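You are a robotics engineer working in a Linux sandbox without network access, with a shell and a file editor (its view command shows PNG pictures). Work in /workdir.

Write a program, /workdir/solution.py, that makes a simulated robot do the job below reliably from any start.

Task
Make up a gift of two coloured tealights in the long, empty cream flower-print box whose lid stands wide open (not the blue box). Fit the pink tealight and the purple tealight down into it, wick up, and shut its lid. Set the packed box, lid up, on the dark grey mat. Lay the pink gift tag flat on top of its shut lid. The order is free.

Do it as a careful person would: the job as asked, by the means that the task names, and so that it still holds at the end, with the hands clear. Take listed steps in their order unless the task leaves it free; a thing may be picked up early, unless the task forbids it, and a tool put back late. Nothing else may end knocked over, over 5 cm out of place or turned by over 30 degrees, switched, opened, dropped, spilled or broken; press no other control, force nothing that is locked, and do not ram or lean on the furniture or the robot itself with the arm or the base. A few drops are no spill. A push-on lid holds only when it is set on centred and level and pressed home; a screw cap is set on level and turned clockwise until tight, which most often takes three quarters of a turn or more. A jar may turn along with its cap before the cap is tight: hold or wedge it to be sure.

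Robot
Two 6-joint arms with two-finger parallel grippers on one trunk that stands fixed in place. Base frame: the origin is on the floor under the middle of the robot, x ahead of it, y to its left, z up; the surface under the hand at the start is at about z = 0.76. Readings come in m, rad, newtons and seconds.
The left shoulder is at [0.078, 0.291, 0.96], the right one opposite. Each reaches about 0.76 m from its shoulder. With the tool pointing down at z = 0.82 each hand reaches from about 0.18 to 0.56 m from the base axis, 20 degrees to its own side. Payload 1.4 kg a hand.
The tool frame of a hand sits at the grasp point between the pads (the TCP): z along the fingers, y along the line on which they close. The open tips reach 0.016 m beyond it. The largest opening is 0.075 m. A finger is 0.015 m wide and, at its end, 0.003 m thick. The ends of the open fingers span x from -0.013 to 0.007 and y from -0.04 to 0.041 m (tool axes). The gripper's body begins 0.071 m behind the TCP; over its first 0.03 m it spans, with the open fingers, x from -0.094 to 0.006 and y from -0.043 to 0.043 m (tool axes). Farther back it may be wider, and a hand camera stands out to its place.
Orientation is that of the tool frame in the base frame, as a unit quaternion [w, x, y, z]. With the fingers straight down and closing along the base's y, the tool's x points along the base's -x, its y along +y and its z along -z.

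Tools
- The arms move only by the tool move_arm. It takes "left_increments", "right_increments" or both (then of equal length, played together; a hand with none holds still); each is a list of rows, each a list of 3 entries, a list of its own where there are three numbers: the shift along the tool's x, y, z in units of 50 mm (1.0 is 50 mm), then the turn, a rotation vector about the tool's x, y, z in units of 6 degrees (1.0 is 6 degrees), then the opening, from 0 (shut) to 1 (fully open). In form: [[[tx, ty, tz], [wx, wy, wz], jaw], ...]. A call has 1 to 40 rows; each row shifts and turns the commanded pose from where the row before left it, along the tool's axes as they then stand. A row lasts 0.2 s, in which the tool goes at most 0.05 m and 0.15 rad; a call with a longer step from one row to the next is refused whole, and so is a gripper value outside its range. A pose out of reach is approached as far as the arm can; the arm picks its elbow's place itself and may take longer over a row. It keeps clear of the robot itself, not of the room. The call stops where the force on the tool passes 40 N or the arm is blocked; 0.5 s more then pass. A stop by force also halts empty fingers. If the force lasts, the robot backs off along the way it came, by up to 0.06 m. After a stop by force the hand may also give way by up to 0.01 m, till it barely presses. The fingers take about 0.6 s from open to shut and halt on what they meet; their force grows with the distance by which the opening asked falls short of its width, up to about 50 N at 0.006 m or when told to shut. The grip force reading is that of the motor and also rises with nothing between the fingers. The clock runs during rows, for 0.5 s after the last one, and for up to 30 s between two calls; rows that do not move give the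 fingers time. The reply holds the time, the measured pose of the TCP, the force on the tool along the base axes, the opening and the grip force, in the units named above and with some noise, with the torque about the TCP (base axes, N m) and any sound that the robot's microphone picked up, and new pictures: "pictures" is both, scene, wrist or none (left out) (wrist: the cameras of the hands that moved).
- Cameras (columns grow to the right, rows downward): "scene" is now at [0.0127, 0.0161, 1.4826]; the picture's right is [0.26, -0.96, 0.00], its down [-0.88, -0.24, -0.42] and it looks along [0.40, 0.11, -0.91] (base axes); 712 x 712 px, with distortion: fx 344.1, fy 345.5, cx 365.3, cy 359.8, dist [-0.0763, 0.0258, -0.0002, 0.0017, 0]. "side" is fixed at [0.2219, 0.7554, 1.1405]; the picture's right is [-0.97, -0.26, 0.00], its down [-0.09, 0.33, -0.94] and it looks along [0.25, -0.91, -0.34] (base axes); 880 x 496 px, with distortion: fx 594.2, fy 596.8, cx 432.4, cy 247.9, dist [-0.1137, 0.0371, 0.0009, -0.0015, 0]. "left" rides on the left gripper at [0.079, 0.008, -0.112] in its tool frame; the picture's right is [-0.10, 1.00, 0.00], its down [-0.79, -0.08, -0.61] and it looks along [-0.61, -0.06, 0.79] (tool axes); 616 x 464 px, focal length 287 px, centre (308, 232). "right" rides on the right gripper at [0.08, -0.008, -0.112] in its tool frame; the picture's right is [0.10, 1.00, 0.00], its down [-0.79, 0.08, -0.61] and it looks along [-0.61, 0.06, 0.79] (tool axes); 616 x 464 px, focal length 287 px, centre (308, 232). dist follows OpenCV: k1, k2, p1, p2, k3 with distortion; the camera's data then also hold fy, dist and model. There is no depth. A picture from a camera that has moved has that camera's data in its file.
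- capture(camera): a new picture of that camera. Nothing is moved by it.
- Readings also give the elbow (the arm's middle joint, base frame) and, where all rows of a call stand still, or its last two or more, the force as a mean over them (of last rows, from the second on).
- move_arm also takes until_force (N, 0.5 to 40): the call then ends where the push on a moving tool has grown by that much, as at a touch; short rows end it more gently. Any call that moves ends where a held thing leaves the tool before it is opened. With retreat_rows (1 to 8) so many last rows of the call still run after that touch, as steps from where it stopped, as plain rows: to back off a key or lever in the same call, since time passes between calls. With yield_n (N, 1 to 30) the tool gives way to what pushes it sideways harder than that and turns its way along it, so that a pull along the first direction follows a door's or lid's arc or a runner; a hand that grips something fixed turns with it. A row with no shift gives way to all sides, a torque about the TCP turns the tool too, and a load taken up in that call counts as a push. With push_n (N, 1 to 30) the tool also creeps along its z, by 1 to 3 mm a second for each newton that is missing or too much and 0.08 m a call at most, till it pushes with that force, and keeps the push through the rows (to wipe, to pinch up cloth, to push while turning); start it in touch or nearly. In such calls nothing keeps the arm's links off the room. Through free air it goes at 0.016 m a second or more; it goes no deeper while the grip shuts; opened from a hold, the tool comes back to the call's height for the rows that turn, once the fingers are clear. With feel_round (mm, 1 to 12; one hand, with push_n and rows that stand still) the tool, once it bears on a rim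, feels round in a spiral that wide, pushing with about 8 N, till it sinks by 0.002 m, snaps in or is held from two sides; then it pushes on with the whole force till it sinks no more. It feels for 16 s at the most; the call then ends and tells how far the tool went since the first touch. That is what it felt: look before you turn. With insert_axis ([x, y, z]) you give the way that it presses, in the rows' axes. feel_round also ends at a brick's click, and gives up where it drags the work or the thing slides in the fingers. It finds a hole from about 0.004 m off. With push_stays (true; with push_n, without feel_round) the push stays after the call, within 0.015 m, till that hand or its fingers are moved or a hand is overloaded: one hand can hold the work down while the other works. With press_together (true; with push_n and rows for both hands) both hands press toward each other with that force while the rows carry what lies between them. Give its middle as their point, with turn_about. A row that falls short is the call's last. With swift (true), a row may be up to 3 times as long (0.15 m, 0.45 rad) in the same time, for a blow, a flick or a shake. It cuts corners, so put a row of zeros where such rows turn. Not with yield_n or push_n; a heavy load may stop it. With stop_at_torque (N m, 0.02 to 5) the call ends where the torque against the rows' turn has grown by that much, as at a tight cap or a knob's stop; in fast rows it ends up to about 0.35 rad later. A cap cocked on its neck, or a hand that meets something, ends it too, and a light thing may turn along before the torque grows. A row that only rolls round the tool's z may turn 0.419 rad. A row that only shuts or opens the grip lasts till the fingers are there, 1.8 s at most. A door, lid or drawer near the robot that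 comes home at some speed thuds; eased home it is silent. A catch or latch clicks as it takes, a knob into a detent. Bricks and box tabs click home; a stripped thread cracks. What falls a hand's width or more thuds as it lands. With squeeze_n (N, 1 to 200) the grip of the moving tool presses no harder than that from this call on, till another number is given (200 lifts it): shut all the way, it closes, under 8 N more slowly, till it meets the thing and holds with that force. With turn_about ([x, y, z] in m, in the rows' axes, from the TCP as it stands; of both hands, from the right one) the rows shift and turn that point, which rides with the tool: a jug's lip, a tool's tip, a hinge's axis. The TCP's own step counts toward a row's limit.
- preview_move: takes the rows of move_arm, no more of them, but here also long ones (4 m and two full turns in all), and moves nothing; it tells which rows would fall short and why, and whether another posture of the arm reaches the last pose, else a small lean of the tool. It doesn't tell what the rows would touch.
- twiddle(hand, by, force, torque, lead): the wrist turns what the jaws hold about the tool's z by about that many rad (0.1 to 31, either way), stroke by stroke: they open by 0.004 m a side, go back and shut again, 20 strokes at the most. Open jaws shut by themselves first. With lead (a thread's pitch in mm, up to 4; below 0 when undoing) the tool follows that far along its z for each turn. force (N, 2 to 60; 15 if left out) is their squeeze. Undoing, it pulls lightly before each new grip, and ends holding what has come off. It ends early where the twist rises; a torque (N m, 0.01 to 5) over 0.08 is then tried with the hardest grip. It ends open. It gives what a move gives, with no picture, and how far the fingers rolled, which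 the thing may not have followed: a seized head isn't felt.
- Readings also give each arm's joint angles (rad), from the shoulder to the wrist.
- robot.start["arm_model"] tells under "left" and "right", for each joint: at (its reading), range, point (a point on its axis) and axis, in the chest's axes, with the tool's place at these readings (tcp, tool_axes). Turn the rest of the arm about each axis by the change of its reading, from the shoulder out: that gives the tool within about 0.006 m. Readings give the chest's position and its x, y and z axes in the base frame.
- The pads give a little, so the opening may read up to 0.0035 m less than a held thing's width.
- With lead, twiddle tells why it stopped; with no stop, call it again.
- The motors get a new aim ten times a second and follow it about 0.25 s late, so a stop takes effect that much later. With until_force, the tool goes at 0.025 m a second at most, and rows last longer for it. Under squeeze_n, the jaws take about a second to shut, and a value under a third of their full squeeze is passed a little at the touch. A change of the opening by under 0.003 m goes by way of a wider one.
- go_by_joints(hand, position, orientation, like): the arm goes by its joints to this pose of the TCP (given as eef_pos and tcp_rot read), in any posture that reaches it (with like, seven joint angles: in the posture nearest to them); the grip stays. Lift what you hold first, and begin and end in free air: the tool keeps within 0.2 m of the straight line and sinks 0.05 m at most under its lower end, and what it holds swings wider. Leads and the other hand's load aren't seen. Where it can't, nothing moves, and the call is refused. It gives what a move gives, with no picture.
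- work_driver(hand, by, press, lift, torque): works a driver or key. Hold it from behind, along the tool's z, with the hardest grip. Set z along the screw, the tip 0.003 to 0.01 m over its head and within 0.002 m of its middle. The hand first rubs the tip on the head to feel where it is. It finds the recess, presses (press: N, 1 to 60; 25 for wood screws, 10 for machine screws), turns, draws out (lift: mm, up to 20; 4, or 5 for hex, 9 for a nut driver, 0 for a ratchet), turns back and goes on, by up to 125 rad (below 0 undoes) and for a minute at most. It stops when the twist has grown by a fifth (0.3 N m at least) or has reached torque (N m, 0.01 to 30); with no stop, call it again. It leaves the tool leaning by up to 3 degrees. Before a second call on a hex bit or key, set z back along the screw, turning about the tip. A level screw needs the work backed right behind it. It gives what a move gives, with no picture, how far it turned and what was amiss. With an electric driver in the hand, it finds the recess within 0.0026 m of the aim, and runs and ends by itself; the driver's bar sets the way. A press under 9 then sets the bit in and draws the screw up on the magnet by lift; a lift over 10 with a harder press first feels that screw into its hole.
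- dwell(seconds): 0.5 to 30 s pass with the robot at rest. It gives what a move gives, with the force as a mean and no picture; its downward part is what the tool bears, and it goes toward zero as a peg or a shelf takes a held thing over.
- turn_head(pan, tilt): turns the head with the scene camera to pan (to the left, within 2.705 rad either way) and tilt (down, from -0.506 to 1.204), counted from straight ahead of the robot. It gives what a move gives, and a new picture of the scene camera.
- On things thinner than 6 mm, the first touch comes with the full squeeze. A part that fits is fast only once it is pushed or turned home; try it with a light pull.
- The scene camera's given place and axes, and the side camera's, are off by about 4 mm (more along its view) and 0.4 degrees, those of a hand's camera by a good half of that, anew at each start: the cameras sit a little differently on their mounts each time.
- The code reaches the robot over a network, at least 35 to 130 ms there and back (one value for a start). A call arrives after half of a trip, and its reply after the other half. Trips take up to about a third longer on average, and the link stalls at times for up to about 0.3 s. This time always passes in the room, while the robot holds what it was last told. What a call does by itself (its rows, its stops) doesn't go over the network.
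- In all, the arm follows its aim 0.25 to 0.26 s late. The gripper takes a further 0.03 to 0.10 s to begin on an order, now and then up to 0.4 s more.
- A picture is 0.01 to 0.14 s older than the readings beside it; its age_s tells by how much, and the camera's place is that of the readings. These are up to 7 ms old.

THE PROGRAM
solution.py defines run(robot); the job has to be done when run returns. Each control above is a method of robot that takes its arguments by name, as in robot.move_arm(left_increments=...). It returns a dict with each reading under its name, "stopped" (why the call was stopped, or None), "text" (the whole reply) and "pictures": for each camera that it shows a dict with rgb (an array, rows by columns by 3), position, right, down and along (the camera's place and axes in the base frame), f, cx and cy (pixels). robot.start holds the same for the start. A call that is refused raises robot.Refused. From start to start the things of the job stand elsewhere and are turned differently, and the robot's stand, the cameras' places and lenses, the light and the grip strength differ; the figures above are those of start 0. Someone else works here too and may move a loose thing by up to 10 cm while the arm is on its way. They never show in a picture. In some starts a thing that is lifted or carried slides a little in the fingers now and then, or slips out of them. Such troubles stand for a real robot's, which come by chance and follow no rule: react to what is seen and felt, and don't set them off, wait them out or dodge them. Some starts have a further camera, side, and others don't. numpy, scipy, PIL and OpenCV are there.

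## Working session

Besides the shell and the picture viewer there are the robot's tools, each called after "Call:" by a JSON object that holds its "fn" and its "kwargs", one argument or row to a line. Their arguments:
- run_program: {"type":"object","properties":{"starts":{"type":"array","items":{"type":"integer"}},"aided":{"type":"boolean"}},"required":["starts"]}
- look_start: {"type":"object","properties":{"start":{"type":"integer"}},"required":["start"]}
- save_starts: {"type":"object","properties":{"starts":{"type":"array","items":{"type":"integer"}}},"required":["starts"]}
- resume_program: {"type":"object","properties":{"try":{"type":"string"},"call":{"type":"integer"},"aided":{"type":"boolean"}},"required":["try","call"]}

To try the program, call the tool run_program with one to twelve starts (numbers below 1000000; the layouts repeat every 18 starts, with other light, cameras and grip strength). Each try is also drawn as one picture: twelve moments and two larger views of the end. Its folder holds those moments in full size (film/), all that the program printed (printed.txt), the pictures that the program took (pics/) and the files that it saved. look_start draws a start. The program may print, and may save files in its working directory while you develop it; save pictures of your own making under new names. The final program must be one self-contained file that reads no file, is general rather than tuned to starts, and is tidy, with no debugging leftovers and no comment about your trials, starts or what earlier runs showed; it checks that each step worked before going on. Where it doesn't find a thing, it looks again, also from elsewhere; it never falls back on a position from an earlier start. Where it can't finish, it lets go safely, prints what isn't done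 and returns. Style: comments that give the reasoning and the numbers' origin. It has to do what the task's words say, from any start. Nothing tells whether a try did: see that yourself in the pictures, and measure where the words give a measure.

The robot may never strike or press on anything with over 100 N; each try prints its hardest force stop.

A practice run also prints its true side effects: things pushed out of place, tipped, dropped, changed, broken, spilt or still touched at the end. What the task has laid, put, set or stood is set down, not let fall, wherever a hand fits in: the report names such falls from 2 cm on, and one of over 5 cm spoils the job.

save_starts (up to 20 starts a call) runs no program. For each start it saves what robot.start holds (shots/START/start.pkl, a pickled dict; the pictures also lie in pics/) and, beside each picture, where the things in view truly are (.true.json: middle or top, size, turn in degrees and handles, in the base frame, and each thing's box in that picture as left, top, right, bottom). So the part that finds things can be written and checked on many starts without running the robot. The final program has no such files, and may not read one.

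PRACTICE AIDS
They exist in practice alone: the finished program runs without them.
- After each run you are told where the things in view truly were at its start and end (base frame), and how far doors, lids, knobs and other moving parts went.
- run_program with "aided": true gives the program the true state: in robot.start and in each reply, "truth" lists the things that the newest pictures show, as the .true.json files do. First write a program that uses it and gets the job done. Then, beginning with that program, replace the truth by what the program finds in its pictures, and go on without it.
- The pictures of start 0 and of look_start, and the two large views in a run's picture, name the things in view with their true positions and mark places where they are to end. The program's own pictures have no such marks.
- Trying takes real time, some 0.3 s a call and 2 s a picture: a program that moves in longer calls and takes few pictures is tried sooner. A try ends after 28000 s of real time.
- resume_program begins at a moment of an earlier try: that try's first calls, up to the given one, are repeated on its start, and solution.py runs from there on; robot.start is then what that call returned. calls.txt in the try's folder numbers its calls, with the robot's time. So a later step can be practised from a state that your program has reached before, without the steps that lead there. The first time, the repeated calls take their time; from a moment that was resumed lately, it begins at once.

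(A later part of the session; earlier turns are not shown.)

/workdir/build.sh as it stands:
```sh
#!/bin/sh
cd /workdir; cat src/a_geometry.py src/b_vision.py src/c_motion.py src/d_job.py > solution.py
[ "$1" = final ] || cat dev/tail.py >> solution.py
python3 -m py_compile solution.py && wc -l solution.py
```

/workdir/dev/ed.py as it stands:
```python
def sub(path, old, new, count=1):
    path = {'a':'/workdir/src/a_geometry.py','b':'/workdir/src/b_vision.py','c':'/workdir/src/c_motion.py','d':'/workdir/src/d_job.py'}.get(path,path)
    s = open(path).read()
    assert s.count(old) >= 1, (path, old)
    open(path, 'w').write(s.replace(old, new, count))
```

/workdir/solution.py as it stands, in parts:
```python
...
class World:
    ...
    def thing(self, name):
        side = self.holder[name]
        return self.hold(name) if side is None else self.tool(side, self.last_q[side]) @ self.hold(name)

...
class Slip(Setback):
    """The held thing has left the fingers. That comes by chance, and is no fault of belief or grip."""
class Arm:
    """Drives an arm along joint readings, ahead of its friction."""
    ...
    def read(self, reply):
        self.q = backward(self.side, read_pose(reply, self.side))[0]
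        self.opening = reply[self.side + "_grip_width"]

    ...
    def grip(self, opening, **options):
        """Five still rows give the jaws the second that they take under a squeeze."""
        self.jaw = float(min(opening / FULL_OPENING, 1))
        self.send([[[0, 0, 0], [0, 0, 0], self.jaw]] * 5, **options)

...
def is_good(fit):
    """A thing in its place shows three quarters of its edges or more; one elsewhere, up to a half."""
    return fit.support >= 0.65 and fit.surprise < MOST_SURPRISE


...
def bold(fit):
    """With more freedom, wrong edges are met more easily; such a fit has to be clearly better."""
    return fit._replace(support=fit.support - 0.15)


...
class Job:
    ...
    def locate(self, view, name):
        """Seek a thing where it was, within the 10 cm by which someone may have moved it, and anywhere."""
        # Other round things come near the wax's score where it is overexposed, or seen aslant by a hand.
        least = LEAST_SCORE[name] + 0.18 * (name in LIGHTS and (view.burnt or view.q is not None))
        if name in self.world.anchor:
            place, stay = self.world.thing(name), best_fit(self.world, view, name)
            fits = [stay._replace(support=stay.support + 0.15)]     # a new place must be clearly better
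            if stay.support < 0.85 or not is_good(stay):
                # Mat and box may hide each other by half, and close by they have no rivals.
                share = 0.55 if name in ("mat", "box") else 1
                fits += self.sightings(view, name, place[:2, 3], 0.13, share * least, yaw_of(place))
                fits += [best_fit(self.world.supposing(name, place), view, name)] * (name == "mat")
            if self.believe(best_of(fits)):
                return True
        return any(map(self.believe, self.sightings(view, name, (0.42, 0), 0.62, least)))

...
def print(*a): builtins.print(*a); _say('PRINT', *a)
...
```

```bash
cd /workdir && sed -n 1,330p src/b_vision.py
```

```text
# ---------------------------------------------------------------------------------------------
# What the things look like. A thing's frame is at the middle of its foot.
# ---------------------------------------------------------------------------------------------

def lid_frame(angle):
    """In the box's frame. The lid lies along its own y; its flaps hang along -z."""
    return pose(HINGE, X * angle)


def outline(kind, eye, lid):
    """The straight edges of a thing as (from, to, on_lid).

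    eye is the camera in the thing's frame. All but the box's edges run anticlockwise as seen
    from above, so that the thing lies to their left.
    """
    if kind in LIGHTS:
        angles = np.linspace(0, 2 * math.pi, 33)
        # Corners a little outside the circle put each chord's middle on it.
        radius = WAX_RADIUS / math.cos(math.pi / 32)
        ring = [(radius * math.cos(a), radius * math.sin(a), LIGHT_HEIGHT) for a in angles]
        return [(a, b, False) for a, b in zip(ring, ring[1:])]
    rim = BOX[0] - WALL, BOX[1] - WALL, BOX[2]      # along the middle of the card
    length, width, height = {"mat": MAT, "tag": TAG, "box": rim if lid else SHUT_BOX}[kind]
    corners = np.array([(1, -1, 0), (1, 1, 0), (-1, 1, 0), (-1, -1, 0)]) * (length / 2, width / 2, 0)
    edges = []
    for a, b in zip(corners, np.roll(corners, -1, axis=0)):
        along = (b - a) / np.linalg.norm(b - a)
        side_seen = (eye - a) @ np.cross(along, Z) > 0
        # A wall's foot counts where it shows 0.01 rad, or three pixels, apart from the rim.
        foot_seen = (eye - a) @ np.cross(along, Z) * height > 0.01 * (eye @ eye)
        if kind == "mat":                       # dark all over, so only its silhouette shows
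            rise = 0.0004 if side_seen else height - 0.0004     # its edges are a little rounded
            edges.append((a + Z * rise, b + Z * rise, False))
        elif kind == "tag":                     # two of its corners are clipped by 12 mm
            edges.append((a + along * 0.013 + Z * height, b - along * 0.013 + Z * height, False))
        else:
            fold = lid > 0 and along[0] > 0.5
            if not (fold and side_seen):        # from behind, the fold is too faint
                rise = Z * (HINGE[2] if fold else height)
                edges.append((a + rise, b + rise, False))
            if foot_seen:
                out = np.cross(along, Z) * (BOX[1] - width) / 2
                edges.append((a + out, b + out, False))
    if kind == "box" and lid:
        end = length / 2
        edges += [((-end, LID_WIDTH, 0), (end, LID_WIDTH, 0), True),
                  ((end, 0, 0), (end, LID_WIDTH, 0), True), ((-end, 0, 0), (-end, LID_WIDTH, 0), True)]
        if apply(inverse(lid_frame(lid)), eye)[2] > -FLAP:      # else the flap is cream on cream
            edges.append(((0.008 - end, LID_WIDTH - WALL, -FLAP), (end - 0.008, LID_WIDTH - WALL, -FLAP), True))
    return edges


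def sample_edges(edges, spacing):
    """Points along edges, the edges' directions there, and which points ride on the lid."""
    points, directions, on_lid = [], [], []
    for a, b, moves in edges:
        a, b = np.array(a, float), np.array(b, float)
        length = np.linalg.norm(b - a)
        count = max(1, round(length / spacing))
        points += [a + (b - a) * (i + 0.5) / count for i in range(count)]
        directions += [(b - a) / length] * count
        on_lid += [moves] * count
    return np.array(points), np.array(directions), np.array(on_lid)


def with_lid(points, on_lid, angle):
    return np.where(on_lid[:, None], apply(lid_frame(angle), points), points)


def thing_points(kind, lid):
    """Points round a thing's foot and along its upper edges."""
    points, _, on_lid = sample_edges(outline(kind, Z, lid), 0.01)
    return np.vstack([with_lid(points, on_lid, lid), points[~on_lid] * (1, 1, 0)])


def blocks(kind, lid):
    """A thing as solid blocks (frame, half sizes), for telling what hides what."""
    if kind in LIGHTS:      # three narrow blocks, turned against each other, stand for the disc
        half = (LIGHT_RADIUS, LIGHT_RADIUS / 2, LIGHT_HEIGHT / 2)
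        return [(pose(Z * half[2], Z * a * DEG), half) for a in (0, 60, 120)]
    if kind != "box":       # the tag counts as 5 mm thick, so that it hides what it lies on
        half = np.array(MAT if kind == "mat" else (*TAG[:2], 0.005)) / 2
        return [(pose(Z * half[2]), half)]
    a, b, c, thin = (BOX[0] - WALL) / 2, (BOX[1] - WALL) / 2, BOX[2] / 2, 1e-4
    result = [(pose(), (a, b, thin)),
              (lid_frame(lid) @ pose(Y * LID_WIDTH / 2), (a, LID_WIDTH / 2, thin)),
              (lid_frame(lid) @ pose((0, LID_WIDTH - WALL, -FLAP / 2)), (a, thin, FLAP / 2))]
    for sign in (1, -1):
        result += [(pose((0, sign * b, c)), (a, thin, c)), (pose((sign * a, 0, c)), (thin, b, c)),
                   (lid_frame(lid) @ pose((sign * (a - WALL), 0.021, -FLAP / 2)), (thin, 0.016, FLAP / 2))]
    return result


def behind(frame, half, eye, points):
    """Which points a block hides from the eye. A point on the block's near face is not hidden."""
    eye, points = apply(inverse(frame), eye), apply(inverse(frame), points)
    rays = points - eye + 1e-12
    crossings = np.stack([(-np.array(half) - eye) / rays, (np.array(half) - eye) / rays])
    enter, leave = crossings.min(axis=0).max(axis=1), crossings.max(axis=0).min(axis=1)
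    return (enter < leave) & (enter > 0) & ((1 - enter) * np.linalg.norm(rays, axis=1) > 0.003)


def finger_outline(opening):
    """The silhouette of both fingertips in the tool's frame, as the hand's camera shows it."""
    edges = []
    for sign in (1, -1):
        corners = [(x, sign * (opening / 2 + y), z) for x, y, z in FINGER_CORNERS][::sign]
        edges += [(a, b, False) for a, b in zip(corners, corners[1:])]
    return edges


def ramp(value, zero, one):
    return np.clip((value - zero) / (one - zero), 0, 1)


class View:
    """One picture, with the arm's joint readings and opening if a hand's camera took it."""

    def __init__(self, camera, picture, q=None, opening=None):
        self.camera, self.q, self.opening = camera, q, opening
        self.given = np.eye(4)
        self.given[:3] = np.column_stack([picture[k] for k in ("right", "down", "along", "position")])
        self.focal = np.array([picture["f"], picture.get("fy", picture["f"])])
        self.centre = np.array([picture["cx"], picture["cy"]]) - 0.5    # to pixel middles
        self.lens = picture.get("dist", np.zeros(5))
        self.rgb = cv2.GaussianBlur(np.asarray(picture["rgb"], np.float32), (0, 0), 0.7)
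        self.clear = np.ones(self.rgb.shape[:2], np.float32)
        if q is not None:
            self.hide_gripper()
        self.weigh_colours()

    def hide_gripper(self):
        """The fingers and the body, traced in the hand's picture with a margin of some pixels."""
        half = self.opening / FULL_OPENING
        for sign in (1, -1):
            finger = [(76 * half - 18, 174), (76 * half + 22, 174), (160 * half + 110, 300),
                      (160 * half + 110, 464), (60 * half - 22, 464)]
            cv2.fillPoly(self.clear, [np.int32([(308 + sign * u, v) for u, v in finger])], 0)
        self.clear[310:, 80:540] = 0

    def weigh_colours(self):
        """Log brightness, redness and blueness against the white desk.

        That takes out each camera's exposure and cast. The desk is what is bright, and of that
        the less blue part, since the grid pad is lavender.
        """
        logs = np.log(self.rgb + 6)
        planes = np.dstack([logs.mean(axis=2), logs[..., 0] - logs[..., 1], logs[..., 2] - logs[..., 1]])
        x, y = np.meshgrid(np.arange(0.15, 0.75, 0.008), np.arange(-0.55, 0.55, 0.008))
        pixels = self.project(self.given, np.column_stack([x.ravel(), y.ravel(), x.ravel() * 0 + TABLE]))
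        desk = self.pick(planes, pixels)[self.pick(self.clear, pixels) > 0.99]
        if len(desk) < 50:
            desk = planes[::4, ::4].reshape(-1, 3)
        desk = desk[desk[:, 0] >= np.percentile(desk[:, 0], 55)]
        white = np.median(desk[:, 0]), np.median(desk[:, 1]), np.percentile(desk[:, 2], 35)
        self.bright, self.red, self.blue = np.moveaxis(planes - np.float32(white), 2, 0)
        # The desk's red at the top of its range leaves no room for anything redder.
        self.burnt = white[0] + (2 * white[1] - white[2]) / 3 > math.log(250 + 6)

    def project(self, camera_pose, points):
        local = apply(inverse(camera_pose), points)
        flat = local[..., :2] / np.maximum(local[..., 2:], 1e-3)
        x, y = flat[..., 0], flat[..., 1]
        k1, k2, p1, p2, k3 = self.lens
        r2 = np.minimum(x * x + y * y, 4)       # the lens model holds only within the picture
        scale = 1 + r2 * (k1 + r2 * (k2 + r2 * k3)) + 2 * (p1 * y + p2 * x)
        return np.stack([x * scale + p2 * r2, y * scale + p1 * r2], axis=-1) * self.focal + self.centre

    @staticmethod
    def pick(image, pixels):
        """The image's values at these pixels; 0 outside it."""
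        grid = np.float32(np.clip(pixels, -9, 9999))
        values = cv2.remap(image, grid.reshape(-1, grid.shape[-2], 2), None, cv2.INTER_LINEAR)
        return values.reshape(grid.shape[:-1] + image.shape[2:])

    def likeness(self, kind):
        """From 0 to 1, how well each pixel has the thing's colour.

        Measured (bright, red, blue): mat (-0.8, -0.06, 0.05), pink wax (0, 0.14, 0.08), tag
        (0, 0.19, 0.08), purple wax (-0.15, 0.03, 0.16), the box's flap (-0.16, 0.03, -0.04).
        Not wanted: grid pad (0, -0.02, 0.05), peach paper (-0.1, 0.09, -0.07), and the pink ink
        pad, which is far redder. Shade darkens the wax and deepens its colour.
        """
        bright, red, blue = self.bright, self.red, self.blue
        if kind == "mat":
            like = (ramp(bright, -0.4, -0.55) * ramp(bright, -1.6, -1.3) * ramp(blue - red, 0, 0.04)
                    * ramp(red, -0.25, -0.17))
        elif kind == "purple":
            like = ramp(blue, 0.07, 0.11) * ramp(red, -0.04, -0.01) * ramp(blue - red, 0.02, 0.06)
        elif kind == "box":
            like = (ramp(red - blue, 0.02, 0.06) * ramp(red - blue, 0.25, 0.18) * ramp(red, -0.03, 0)
                    * ramp(bright, -0.65, -0.45))
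        else:
            like = (ramp(red, 0.05, 0.09) * ramp(red, 0.45, 0.35) * ramp(blue, -0.03, 0.01)
                    * ramp(red - blue, -0.03, 0.01))
            # Overexposed, pink is white with a little green missing.
            like = np.maximum(like, ramp(self.rgb[..., 0], 244, 251) * ramp(np.minimum(red, blue), 0.015, 0.03)
                              * ramp(red, 0.45, 0.35))
        return np.float32(like * (1 if kind == "mat" else ramp(bright, -1.3, -1.0)) * self.clear)

    def flowers(self, pixels, step):
        """From 0 to 1, how well a grid of pixels step apart shows small spots on bright card."""
        window = (2 * round(0.007 / step) + 1,) * 2         # a flower is up to 12 mm across
        paleness = self.pick(self.bright - np.hypot(self.red, self.blue), pixels)
        ground = cv2.morphologyEx(paleness, cv2.MORPH_CLOSE, np.ones(window))
        spots = cv2.blur(np.minimum(ground - paleness, 0.2), window)
        return np.float32(ramp(spots, 0.025, 0.05) * ramp(ground, -0.25, -0.15) * self.pick(self.clear, pixels))

    def room(self, camera_pose, points):
        """How far each point lies from whatever is not plain white desk: an edge, a colour, the pad."""
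        step, corner = 0.003, np.array([0, -0.6])
        cells = corner + np.dstack(np.meshgrid(np.arange(250), np.arange(400))) * step
        pixels = self.project(camera_pose, np.dstack([cells, np.full(cells.shape[:2], TABLE)]))
        bright, red, blue, clear = (cv2.blur(self.pick(plane, pixels), (2, 2))
                                    for plane in (self.bright, self.red, self.blue, self.clear))
        plain = (bright > -0.4) & (np.hypot(*np.gradient(bright)) < 0.03) & (np.hypot(red, blue) < 0.045)
        room = cv2.distanceTransform(np.uint8(plain & (clear > 0.99)), cv2.DIST_L2, 5) * step
        return self.pick(room, (points[..., :2] - corner) / step)

    def find_edges(self, kind, pixels, normals, reach, shares=None, rank=0):
        """How far along each normal the best edge lies, within reach pixels; NaN if there is none.

        The normals point into the thing, which is darker, redder or bluer than what is round it.
        The box is seen against all sorts of things, so there any change of colour counts.
        From afar, the whole outline first slides to where it meets most edges, each point counting
        by its share; rank 1 takes the second best slide, and so on.
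        """
        steps = np.arange(-reach - 1, reach + 1.01, 0.25)
        lines = pixels[:, None] + steps[None, :, None] * normals[:, None]
        # Each picture is scaled so that a slope of 1 a pixel is well over its grain.
        if kind == "box":
            image = np.dstack([self.bright / 0.05, self.red / 0.04, self.blue / 0.04])
        elif kind in ("mat", "fingers"):
            image = self.rgb.mean(axis=2) / -10
        else:
            image = (self.blue if kind == "purple" else self.red) / 0.012
        sideways = normals[:, None, ::-1] * (1, -1)
        profile = np.mean([self.pick(image, lines + sideways * k) for k in (-1.5, 0, 1.5)], axis=0)
        slope = profile[:, 4:] - profile[:, :-4]
        if kind == "box":
            slope = np.linalg.norm(slope, axis=2)
        peak = (slope[:, 1:-1] >= slope[:, :-2]) & (slope[:, 1:-1] > slope[:, 2:])
        steps, slope, rows = steps[3:-3], slope[:, 1:-1] * peak, np.arange(len(pixels))
        expected, width = np.zeros(len(pixels)), reach + 1
        if reach > 6:
            slides = np.mgrid[-reach:reach, -reach:reach].reshape(2, -1).T
            slides = slides[np.hypot(*slides.T) < reach - 1]
            meets = np.clip(slope, 0, 2) * (self.pick(self.clear, lines[:, 3:-3]) if kind == "mat" else 1)
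            meets = cv2.dilate(meets, np.ones((1, 11 + 2 * (reach // 8))))  # so far off, it is also warped
            score = meets[rows, np.int32((slides @ normals.T - steps[0]) * 4)] @ shares
            score *= 1 - 0.2 * (slides ** 2).sum(axis=1) / reach ** 2
            for _ in range(rank + 1):
                slide = slides[score.argmax()]
                score[np.abs((slides - slide) @ normals.T) @ shares < 4] = 0
            expected, width = normals @ slide, 4
        slope = slope * (np.abs(steps - expected[:, None]) < width)
        best = (slope * (1 - 0.5 * ((steps - expected[:, None]) / width) ** 2)).argmax(axis=1)
        return np.where(slope[rows, best] > 1, steps[best], np.nan)


def search(view, camera_pose, kind, centre, reach, foot, lid, heading=None):
    """The three likeliest places (score, pose) of an upright thing within reach of centre.

    If a heading is given, the thing is turned by 45 degrees from it at most.

    The picture is laid out flat at the heights of the thing's template points; the template is
    then tried at every cell and heading. Coloured things are that colour inside and not round
    about. The box is its long edges, and a flap of plain cream card, which no other box has.
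    """
    step, margin = (0.0025 if reach > 0.2 else 0.0015), 0.11
    pad = round(margin / step)
    size = 2 * round(reach / step) + 1
    ticks = (np.arange(size + 2 * pad) - pad - size // 2) * step
    cells = np.dstack(np.meshgrid(centre[0] + ticks, centre[1] + ticks, indexing="ij"))
    like, layers = view.likeness(kind), {}

    def layer(height):
        if height not in layers:
            pixels = view.project(camera_pose, np.dstack([cells, np.full(cells.shape[:2], foot + height)]))
            grey = cv2.GaussianBlur(view.pick(view.bright, pixels), (0, 0), 0.6)
            seen = cv2.erode(view.pick(view.clear, pixels), np.ones((5, 5)))
            colour = view.flowers(pixels, step) if kind == "box" and not lid else view.pick(like, pixels)
            if kind in LIGHTS:      # the tag's end, cut off by a finger or the frame, must not pass for a disc
                colour = np.maximum(colour, 0.5 * (1 - view.pick(view.clear, pixels)))
            layers[height] = colour, [g * seen for g in np.gradient(grey)]
        return layers[height]

    template = []       # point, what counts there (0: colour, 1: edge along x, 2: along y), weight
    if kind == "box" and lid:
        end, side, tip = BOX[0] / 2, BOX[1] / 2, apply(lid_frame(lid), Y * LID_WIDTH)
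        flap = apply(lid_frame(lid), (0, LID_WIDTH, -FLAP))
        for x in np.linspace(-0.072, 0.072, 10):
            template += [(point + X * x, 1, 0.015) for point in (Y * side + Z * BOX[2], tip, flap)]
            template += [(X * x + HINGE, 1, 0.005), (X * x + (tip + flap) / 2, 0, 0.02)]
        for x in (-end, end):
            template += [((x, y, BOX[2]), 2, 0.03) for y in (-0.01, 0.002, 0.014)]
            template += [(X * x + (tip + flap) / 2, 2, 0.06), (X * x * 1.15 + (tip + flap) / 2, 0, -0.06)]
            template += [(point + X * x * 1.15, 1, -0.03) for point in (Y * side + Z * BOX[2], tip)]
        headings = np.arange(0, 360, 3) * DEG
    elif kind in LIGHTS:
        for a in np.arange(12) * 30 * DEG:
            template += [((r * math.cos(a), r * math.sin(a), LIGHT_HEIGHT), 0, weight / 12)
                         for r, weight in ((0.007, 0.4), (0.0135, 0.6), (0.025, -1.3))]
        headings = [0.0]
    else:
        length, width, height = {"mat": MAT, "tag": TAG, "box": SHUT_BOX}[kind]
        for grow, weight in ((-0.016, 0.35), (-0.005, 0.65), (0.006, -1.0)):
            corners = np.array([(1, -1), (1, 1), (-1, 1), (-1, -1)]) * (length / 2 + grow, width / 2 + grow)
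            corners = np.column_stack([corners, [height] * 4])
            ring = sample_edges([(a, b, False) for a, b in zip(corners, np.roll(corners, -1, axis=0))], 0.02)[0]
            template += [(point, 0, weight / len(ring)) for point in ring]
        headings = np.arange(0, 180, 4) * DEG
    if heading is not None and kind in ("mat", "box"):
        headings = heading + np.arange(-45, 46, 3) * DEG

    best, best_heading = np.full((size, size), -1, np.float32), np.zeros((size, size))
    for heading in headings:
        cos, sin, maps = math.cos(heading), math.sin(heading), {}
        score = np.zeros((size, size), np.float32)
        for (x, y, z), what, weight in template:
            key = round(z, 3), what
            if key not in maps:
                colour, (gx, gy) = layer(key[0])
                if what:    # a clean edge changes by 0.08 a cell or more across and not along
                    across, along = np.abs(gy * cos - gx * sin), np.abs(gx * cos + gy * sin)
                    colour = np.clip((across - along if what == 1 else along - across) / 0.08, 0, 1)
                maps[key] = colour
            i, j = pad + round((x * cos - y * sin) / step), pad + round((x * sin + y * cos) / step)
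            score += weight * maps[key][i:i + size, j:j + size]
        best_heading[score > best] = heading
```

```bash
cd /workdir && sed -n 330,620p src/b_vision.py
```

```text
        best_heading[score > best] = heading
        best = np.maximum(best, score)
    inner = cells[pad:-pad, pad:-pad]
    best[inner[..., 0] < CHEST_PLATE[0]] = -1       # the plate is as dark as the mat
    best[np.min([np.linalg.norm(inner - shoulder(side)[:2], axis=2) for side in SIDES], axis=0) > REACH] = -1
    found = []
    for _ in range(3):
        i, j = np.unravel_index(best.argmax(), best.shape)
        found.append((float(best[i, j]), pose((*cells[i + pad, j + pad], foot), Z * best_heading[i, j])))
        cv2.circle(best, (int(j), int(i)), round(0.008 / step if kind == "box" else 0.02 / step), -1, -1)
    return found


# ---------------------------------------------------------------------------------------------
# The filter: the arms' errors, the cameras' mounts and the things' poses in one state
# ---------------------------------------------------------------------------------------------

# Spreads before anything is seen. Arm: six joint offsets (the tool is "2 to 6 degrees" off), the
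# shoulder's shift and tilt, the sag of three joints under the arm's weight, and a last shift and
# turn for the play in the gears, which holds only near one posture.
ARM_SPREAD = [0.03] * 6 + [0.006] * 3 + [0.015] * 2 + [0.012] * 3 + [0.0012] * 3 + [0.005] * 3
PLAY = slice(14, 20)
HAND_MOUNT_SPREAD = [0.002, 0.002, 0.003] + [0.003] * 3
MOUNT_SPREAD = {"scene": [0.004, 0.004, 0.006] + [0.007] * 3,
                "left": HAND_MOUNT_SPREAD, "right": HAND_MOUNT_SPREAD}

Fit = namedtuple("Fit", "world support seen surprise")


class World:
    """What is believed. A thing's state is a small shift and turn from its anchor, and a lid angle."""

    def __init__(self, lid=LID_OPEN):
        parts = {("arm", side): ARM_SPREAD for side in SIDES}
        parts.update({("mount", camera): spread for camera, spread in MOUNT_SPREAD.items()})
        parts.update({name: [0] * 7 for name in THINGS})
        parts["swell"] = [1]        # of a whole outline in one picture, in standard deviations
        self.index, start = {}, 0
        for key, spread in parts.items():
            self.index[key] = np.arange(start, start + len(spread))
            start += len(spread)
        self.state = np.zeros(start)
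        self.state[self.index["box"][6]] = lid      # it is exactly 0 once the lid has caught
        self.cov = np.diag(np.concatenate(list(parts.values())) ** 2)
        self.anchor = {}        # in the base frame; for a held thing in its holder's tool frame
        self.holder = {}
        self.last_q = {}

    def fork(self):
        return copy.deepcopy(self)

    def part(self, key):
        return self.state[self.index[key]]

    def reset(self, key, values, spread):
        index = self.index[key]
        self.state[index] = values
        self.cov[index], self.cov[:, index] = 0, 0
        self.cov[index, index] = spread ** 2

    # ----- arms and cameras

    def joint_errors(self, side, q):
        """Offsets, and sag in proportion to each joint's lever (0.3 m counts as one)."""
        errors = self.part(("arm", side))
        hand = 0.17 * math.sin(q[1] + q[2] + q[3])
        forearm = hand + FOREARM * math.sin(q[1] + q[2] - FOREARM_BEND)
        levers = np.array([forearm + UPPER_ARM * math.sin(q[1]) - 0.35, forearm - 0.2, hand]) / 0.3
        return errors[:6] + np.concatenate([[0], errors[11:14] * levers, [0, 0]])

    def shoulder_error(self, side):
        errors = self.part(("arm", side))
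        return pose(shoulder(side) + errors[6:9], (*errors[9:11], 0)) @ pose(-shoulder(side))

    def play(self, side):
        errors = self.part(("arm", side))[PLAY]
        return pose(errors[:3], errors[3:])

    def tool(self, side, q):
        """Where the tool truly is at these readings."""
        return self.shoulder_error(side) @ forward(side, q + self.joint_errors(side, q)) @ self.play(side)

    def readings(self, side, tool, reserve=0.004):
        """The readings at which the tool truly has this pose, and the reach to spare.

        A reserve of 4 mm keeps the elbow bent by 14 degrees, well over its error. Straighter than
        that, the robot may lean the hand to get there.
        """
        q, spare = backward(side, inverse(self.shoulder_error(side)) @ tool @ inverse(self.play(side)), reserve)
        return q - self.joint_errors(side, q - self.joint_errors(side, q)), spare

    def camera(self, view):
        errors = self.part(("mount", view.camera))
        frame = view.given
        if view.q is not None:
            frame = self.tool(view.camera, view.q) @ inverse(forward(view.camera, view.q)) @ frame
        return frame @ pose(errors[:3], errors[3:])

    def note_posture(self, side, q):
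        """The play is forgotten as the joints move on: most of it within half a radian."""
        keep = math.exp(-np.linalg.norm(q - self.last_q.get(side, q)) / 0.4)
        index = self.index["arm", side][PLAY]
        self.state[index] *= keep
        self.cov[index] *= keep
        self.cov[:, index] *= keep
        self.cov[index, index] += (1 - keep ** 2) * np.array(ARM_SPREAD[PLAY]) ** 2
        self.last_q[side] = q

    def set_lid(self, angle):
        index = self.index["box"][6]
        self.state[index], self.cov[index], self.cov[:, index] = angle, 0, 0
        self.cov[index, index] = 0.1 ** 2 * (angle != 0)

    def let_lid_swing(self):
        """An open lid sways by some degrees at the lightest touch."""
        index = self.index["box"][6]
        self.cov[index, index] += 0.04 ** 2 * (self.lid != 0)

    # ----- things

    def put(self, name, frame, spread, lid=None, holder=None):
        """Believe a thing to be at frame, give or take spread (shift, turn and lid, in its axes)."""
        lid = self.lid if lid is None else lid
        free = [1] * 5 + [name not in LIGHTS, name == "box" and lid != 0]
        self.reset(name, [0] * 6 + [lid], np.array(spread) * free)
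        self.anchor[name] = frame
        self.holder[name] = holder

    def forget(self, name):
        self.anchor.pop(name, None)
        self.holder.pop(name, None)

    @property
    def lid(self):
        return self.part("box")[6]

    def hold(self, name):
        """A thing's pose in the frame of its anchor's parent: the base, or the tool that holds it."""
        state = self.part(name)
        return self.anchor[name] @ pose(state[:3], state[3:6])

    def thing(self, name):
        side = self.holder[name]
        return self.hold(name) if side is None else self.tool(side, self.last_q[side]) @ self.hold(name)

    def gap(self, points, skip=None):
        """The least distance from these points to a thing that lies on the desk.

        An open lid gives way at a touch, so it counts as standing at its stop.
        """
        least, lid = 1.0, LID_STOP if self.lid > 100 * DEG else self.lid
        for name in self.anchor:
            if name != skip and self.holder[name] is None:
                local = apply(inverse(self.thing(name)), points)
                if np.linalg.norm(local, axis=1).min() < 0.15:      # no thing is so large
                    for frame, half in blocks(name, lid):
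                        outside = np.maximum(np.abs(apply(inverse(frame), local)) - half, 0)
                        least = min(least, np.linalg.norm(outside, axis=1).min())
        return least

    def resting(self, name, place):
        """How a thing comes to lie at a place: on the lowest plane that clears what is under it.

        The grid pad is not mapped, so the desk counts as half way up to it.
        """
        level = pose((*place[:2, 3], TABLE), Z * yaw_of(place))
        if name == "mat":
            return level
        size = {"box": BOX, "tag": TAG}.get(name, [1.8 * LIGHT_RADIUS] * 3)     # a square of the disc's area
        foot = np.mgrid[-0.5:0.5:25j, -0.5:0.5:25j, :1].reshape(3, -1).T * size
        heights = np.full(len(foot), PAD / 2)
        for other, size in [("mat", MAT)] + [("box", SHUT_BOX)] * (name == "tag" and not self.lid):
            if other in self.anchor:        # an overlap of 3 mm may be no more than an error
                frame = self.thing(other)
                over = np.abs(apply(inverse(frame) @ level, foot)[:, :2]) < np.array(size[:2]) / 2 - 0.003
                heights[over.all(axis=1)] = frame[2, 3] + size[2] - TABLE
        slopes = np.mgrid[-20:21, -20:21].reshape(2, -1).T * 0.04
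        middles = (heights - slopes @ foot[:, :2].T).max(axis=1)
        best = (middles + 0.002 * np.hypot(*slopes.T)).argmin()     # of equals, the most level
        return level @ pose(Z * middles[best], np.cross((*np.arctan(slopes[best]), 0), Z))

    def supposing(self, name, place):
        """A copy of the belief in which a thing lies roughly at this place."""
        world, frame = self.fork(), self.resting(name, place)
        slant = tilt_of(frame)      # what leans on an edge may well have slid down it
        height, tilt = (0.0005, 0.004) if name == "mat" else (0.003 + 0.01 * slant, 0.03 + 0.4 * slant)
        world.put(name, frame, (0.02, 0.02, height, tilt, tilt, 0.2, 0.1))
        return world

    def hidden(self, view, points, name):
        """Which of these points of one thing lie outside the picture or behind something."""
        camera = self.camera(view)
        result = view.pick(view.clear, view.project(camera, points)) < 0.99
        if name in LIGHTS and self.holder[name] == view.camera:
            result[:] = False       # it lies between the pads, as does the camera
        result |= behind(pose(Z * (CHEST_PLATE[2] - 0.03)), (*CHEST_PLATE[:2], 0.035), camera[:3, 3], points)
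        for other in self.anchor:
            if other != name or name == "box":
                for frame, half in blocks(other, self.lid):
                    grown = np.array(half) + (0 if other == name else (0.002, 0.002, 0))
                    result |= behind(self.thing(other) @ frame, grown, camera[:3, 3], points)
        return result

    def fit(self, view, name, reaches, rank=0):
        """Pull a copy of the belief onto a thing's edges (an iterated Kalman update).

        reaches are the ever shorter distances, in pixels, within which edges are sought. The
        result tells the share of the expected edge points that were found, how many those were,
        and how far the belief had to bend (squared, in standard deviations).
        """
        world = self.fork()
        active = [self.index["swell"], self.index["mount", view.camera]]
        if name != "fingers":
            active.append(self.index[name])
            if view.q is not None and self.holder[name] is None:
                active.append(self.index["arm", view.camera])
        active = np.concatenate(active)
        active = active[self.cov[active, active] > 0]

        def frame():
            return world.tool(view.camera, view.q) if name == "fingers" else world.thing(name)

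        def pixels(points, on_lid):
            local = with_lid(points + outward * world.part("swell"), on_lid, world.lid)
            return view.project(world.camera(view), apply(frame(), local))

        eye = apply(inverse(frame()), world.camera(view)[:3, 3])
        if name == "fingers":
            points, directions, on_lid = sample_edges(finger_outline(view.opening), 0.0015)
        else:
            points, directions, on_lid = sample_edges(outline(name, eye, world.lid), 0.004)
            seen = ~world.hidden(view, apply(frame(), with_lid(points, on_lid, world.lid)), name)
            points, directions, on_lid = points[seen], directions[seen], on_lid[seen]
        # Blur moves a coloured outline in or out by half a pixel; a tealight's rim, which may or
        # may not mirror the wax, by 0.4 mm more.
        pixel = np.linalg.norm(eye) / view.focal[0]
        swell = 0 if name in ("box", "fingers") else pixel / 2 + 0.0004 * (name in LIGHTS)
        outward = np.cross(directions, Z) * swell
        if len(points) < 10:
            return Fit(self, 0.0, len(points), 0.0)
        # Neighbouring points share their errors: all of them together count as some eight
        # measurements of 0.35 pixels each.
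        variance = 0.35 ** 2 * len(points) / 8
        prior = self.cov[np.ix_(active, active)]
        # Only its short ends tell where the open box lies along itself, so they count for two fifths.
        ends = (np.abs(directions[:, 0]) < 0.5) & (name == "box" and world.lid != 0)
        shares = np.where(ends, np.clip(2 / 3 * (~ends).sum() / max(ends.sum(), 1), 1, 6), 1)
        shares /= shares.sum()
        for reach in reaches:
            here = pixels(points, on_lid)
            tangents = pixels(points + directions * 1e-4, on_lid) - here
            normals = tangents[:, ::-1] * (1, -1) / np.linalg.norm(tangents, axis=1)[:, None]
            gaps = view.find_edges(name, here, normals, reach, shares, rank if reach == reaches[0] else 0)
            found = np.isfinite(gaps)
            targets = here + normals * np.nan_to_num(gaps)[:, None]
            slopes = np.zeros((len(points), len(active)))
            for column, k in enumerate(active):
                world.state[k] += 1e-4
                slopes[:, column] = ((pixels(points, on_lid) - here) * normals).sum(axis=1) / 1e-4
                world.state[k] -= 1e-4
            aims = np.nan_to_num(gaps) + slopes @ (world.state - self.state)[active]
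            misses = np.nan_to_num(gaps)
            for scale in (reach, reach / 2, reach / 3):     # stray edges lose their weight
                weights = found / variance / (1 + (misses / max(scale, 0.8)) ** 2) ** 2
                information = slopes.T @ (slopes * weights[:, None])
                system = np.eye(len(active)) + information @ prior
                pull = np.linalg.solve(system, slopes.T @ (weights * aims))
                misses = aims - slopes @ prior @ pull
            world.state = self.state + self.cov[:, active] @ pull
            world.state[self.index["box"][6]] = min(world.lid, LID_STOP)
        world.cov = self.cov - self.cov[:, active] @ np.linalg.solve(system, information) @ self.cov[active]
        world.cov = (world.cov + world.cov.T) / 2
        misses = ((targets - pixels(points, on_lid)) * normals).sum(axis=1)
        met = found & (np.abs(misses) < max(1.3, 0.0013 / pixel))     # the card has two edges 1 mm apart
        world.reset("swell", 0, 1)
        return Fit(world, met @ shares, len(points), pull @ prior @ pull)

    def blur(self, view, name):
        """By how many pixels a thing's middle may be off in this view (one standard deviation)."""
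        active = np.flatnonzero(self.cov.diagonal() > 0)

        def middle():
            return view.project(self.camera(view), self.thing(name)[:3, 3])

        here, slopes = middle(), np.zeros((2, len(self.state)))
        for k in active:
            self.state[k] += 1e-4
            slopes[:, k] = (middle() - here) / 1e-4
            self.state[k] -= 1e-4
        return math.sqrt(np.trace(slopes @ self.cov @ slopes.T))
```

```bash
cd /workdir && cat > /tmp/e.py <<'EOF'
exec(open('/workdir/dev/ed.py').read())
sub('d', """            fits = [stay._replace(support=stay.support + 0.15)]     # a new place must be clearly better
            if stay.support < 0.85 or not is_good(stay):""",
"""            # A place that was seen yields only to a clearly better one; a mere guess has to be clear itself.
            fits = [bold(stay) if self.world.is_guessed(name) else stay._replace(support=stay.support + 0.15)]
            if stay.support < 0.85 or not is_good(stay):""")
sub('b', """    def hidden(self, view, points, name):""",
"""    def is_guessed(self, name):
        \"\"\"No picture has shown the thing since it was supposed somewhere.\"\"\"
        return self.cov.diagonal()[self.index[name][:2]].min() > 0.015 ** 2

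    def hidden(self, view, points, name):""")
EOF
python3 /tmp/e.py
cat > dev/x_slip.py <<'EOF'

# my own faults, to try the recovery: the jaws let go at a chance row while a box or a tealight is carried
_F = {'left': {'box': 1, 'pink': 1, 'purple': 1}, 'rng': None, 'armed': None}
_put0, _follow0 = Job.put, Arm.follow
def _put1(s, side, name, goals):
    if _F['rng'] is None: _F['rng'] = np.random.default_rng(int(s.world.thing('mat')[0, 3] * 1e6))
    if _F['left'].get(name):
        _F['left'][name] -= 1; _F['armed'] = name
    try: return _put0(s, side, name, goals)
    finally: _F['armed'] = None
def _follow1(a, path, pressing=False):
    name = _F['armed']
    if not name: return _follow0(a, path, pressing)
    _F['armed'] = None
    k = max(1, int(len(path) * min(1, _F['rng'].uniform(0.15, 1.25))))
    _follow0(a, path[:k], pressing)
    print('FAULT', name, k, len(path))
    a.grip(a.opening + 0.02); a.grip(0); a.lost = True
    raise Slip('let go on purpose')
Job.put, Arm.follow = _put1, _follow1
EOF
./build.sh && cat dev/x_slip.py >> solution.py && python3 -m py_compile solution.py
```

```text
1802 solution.py
```

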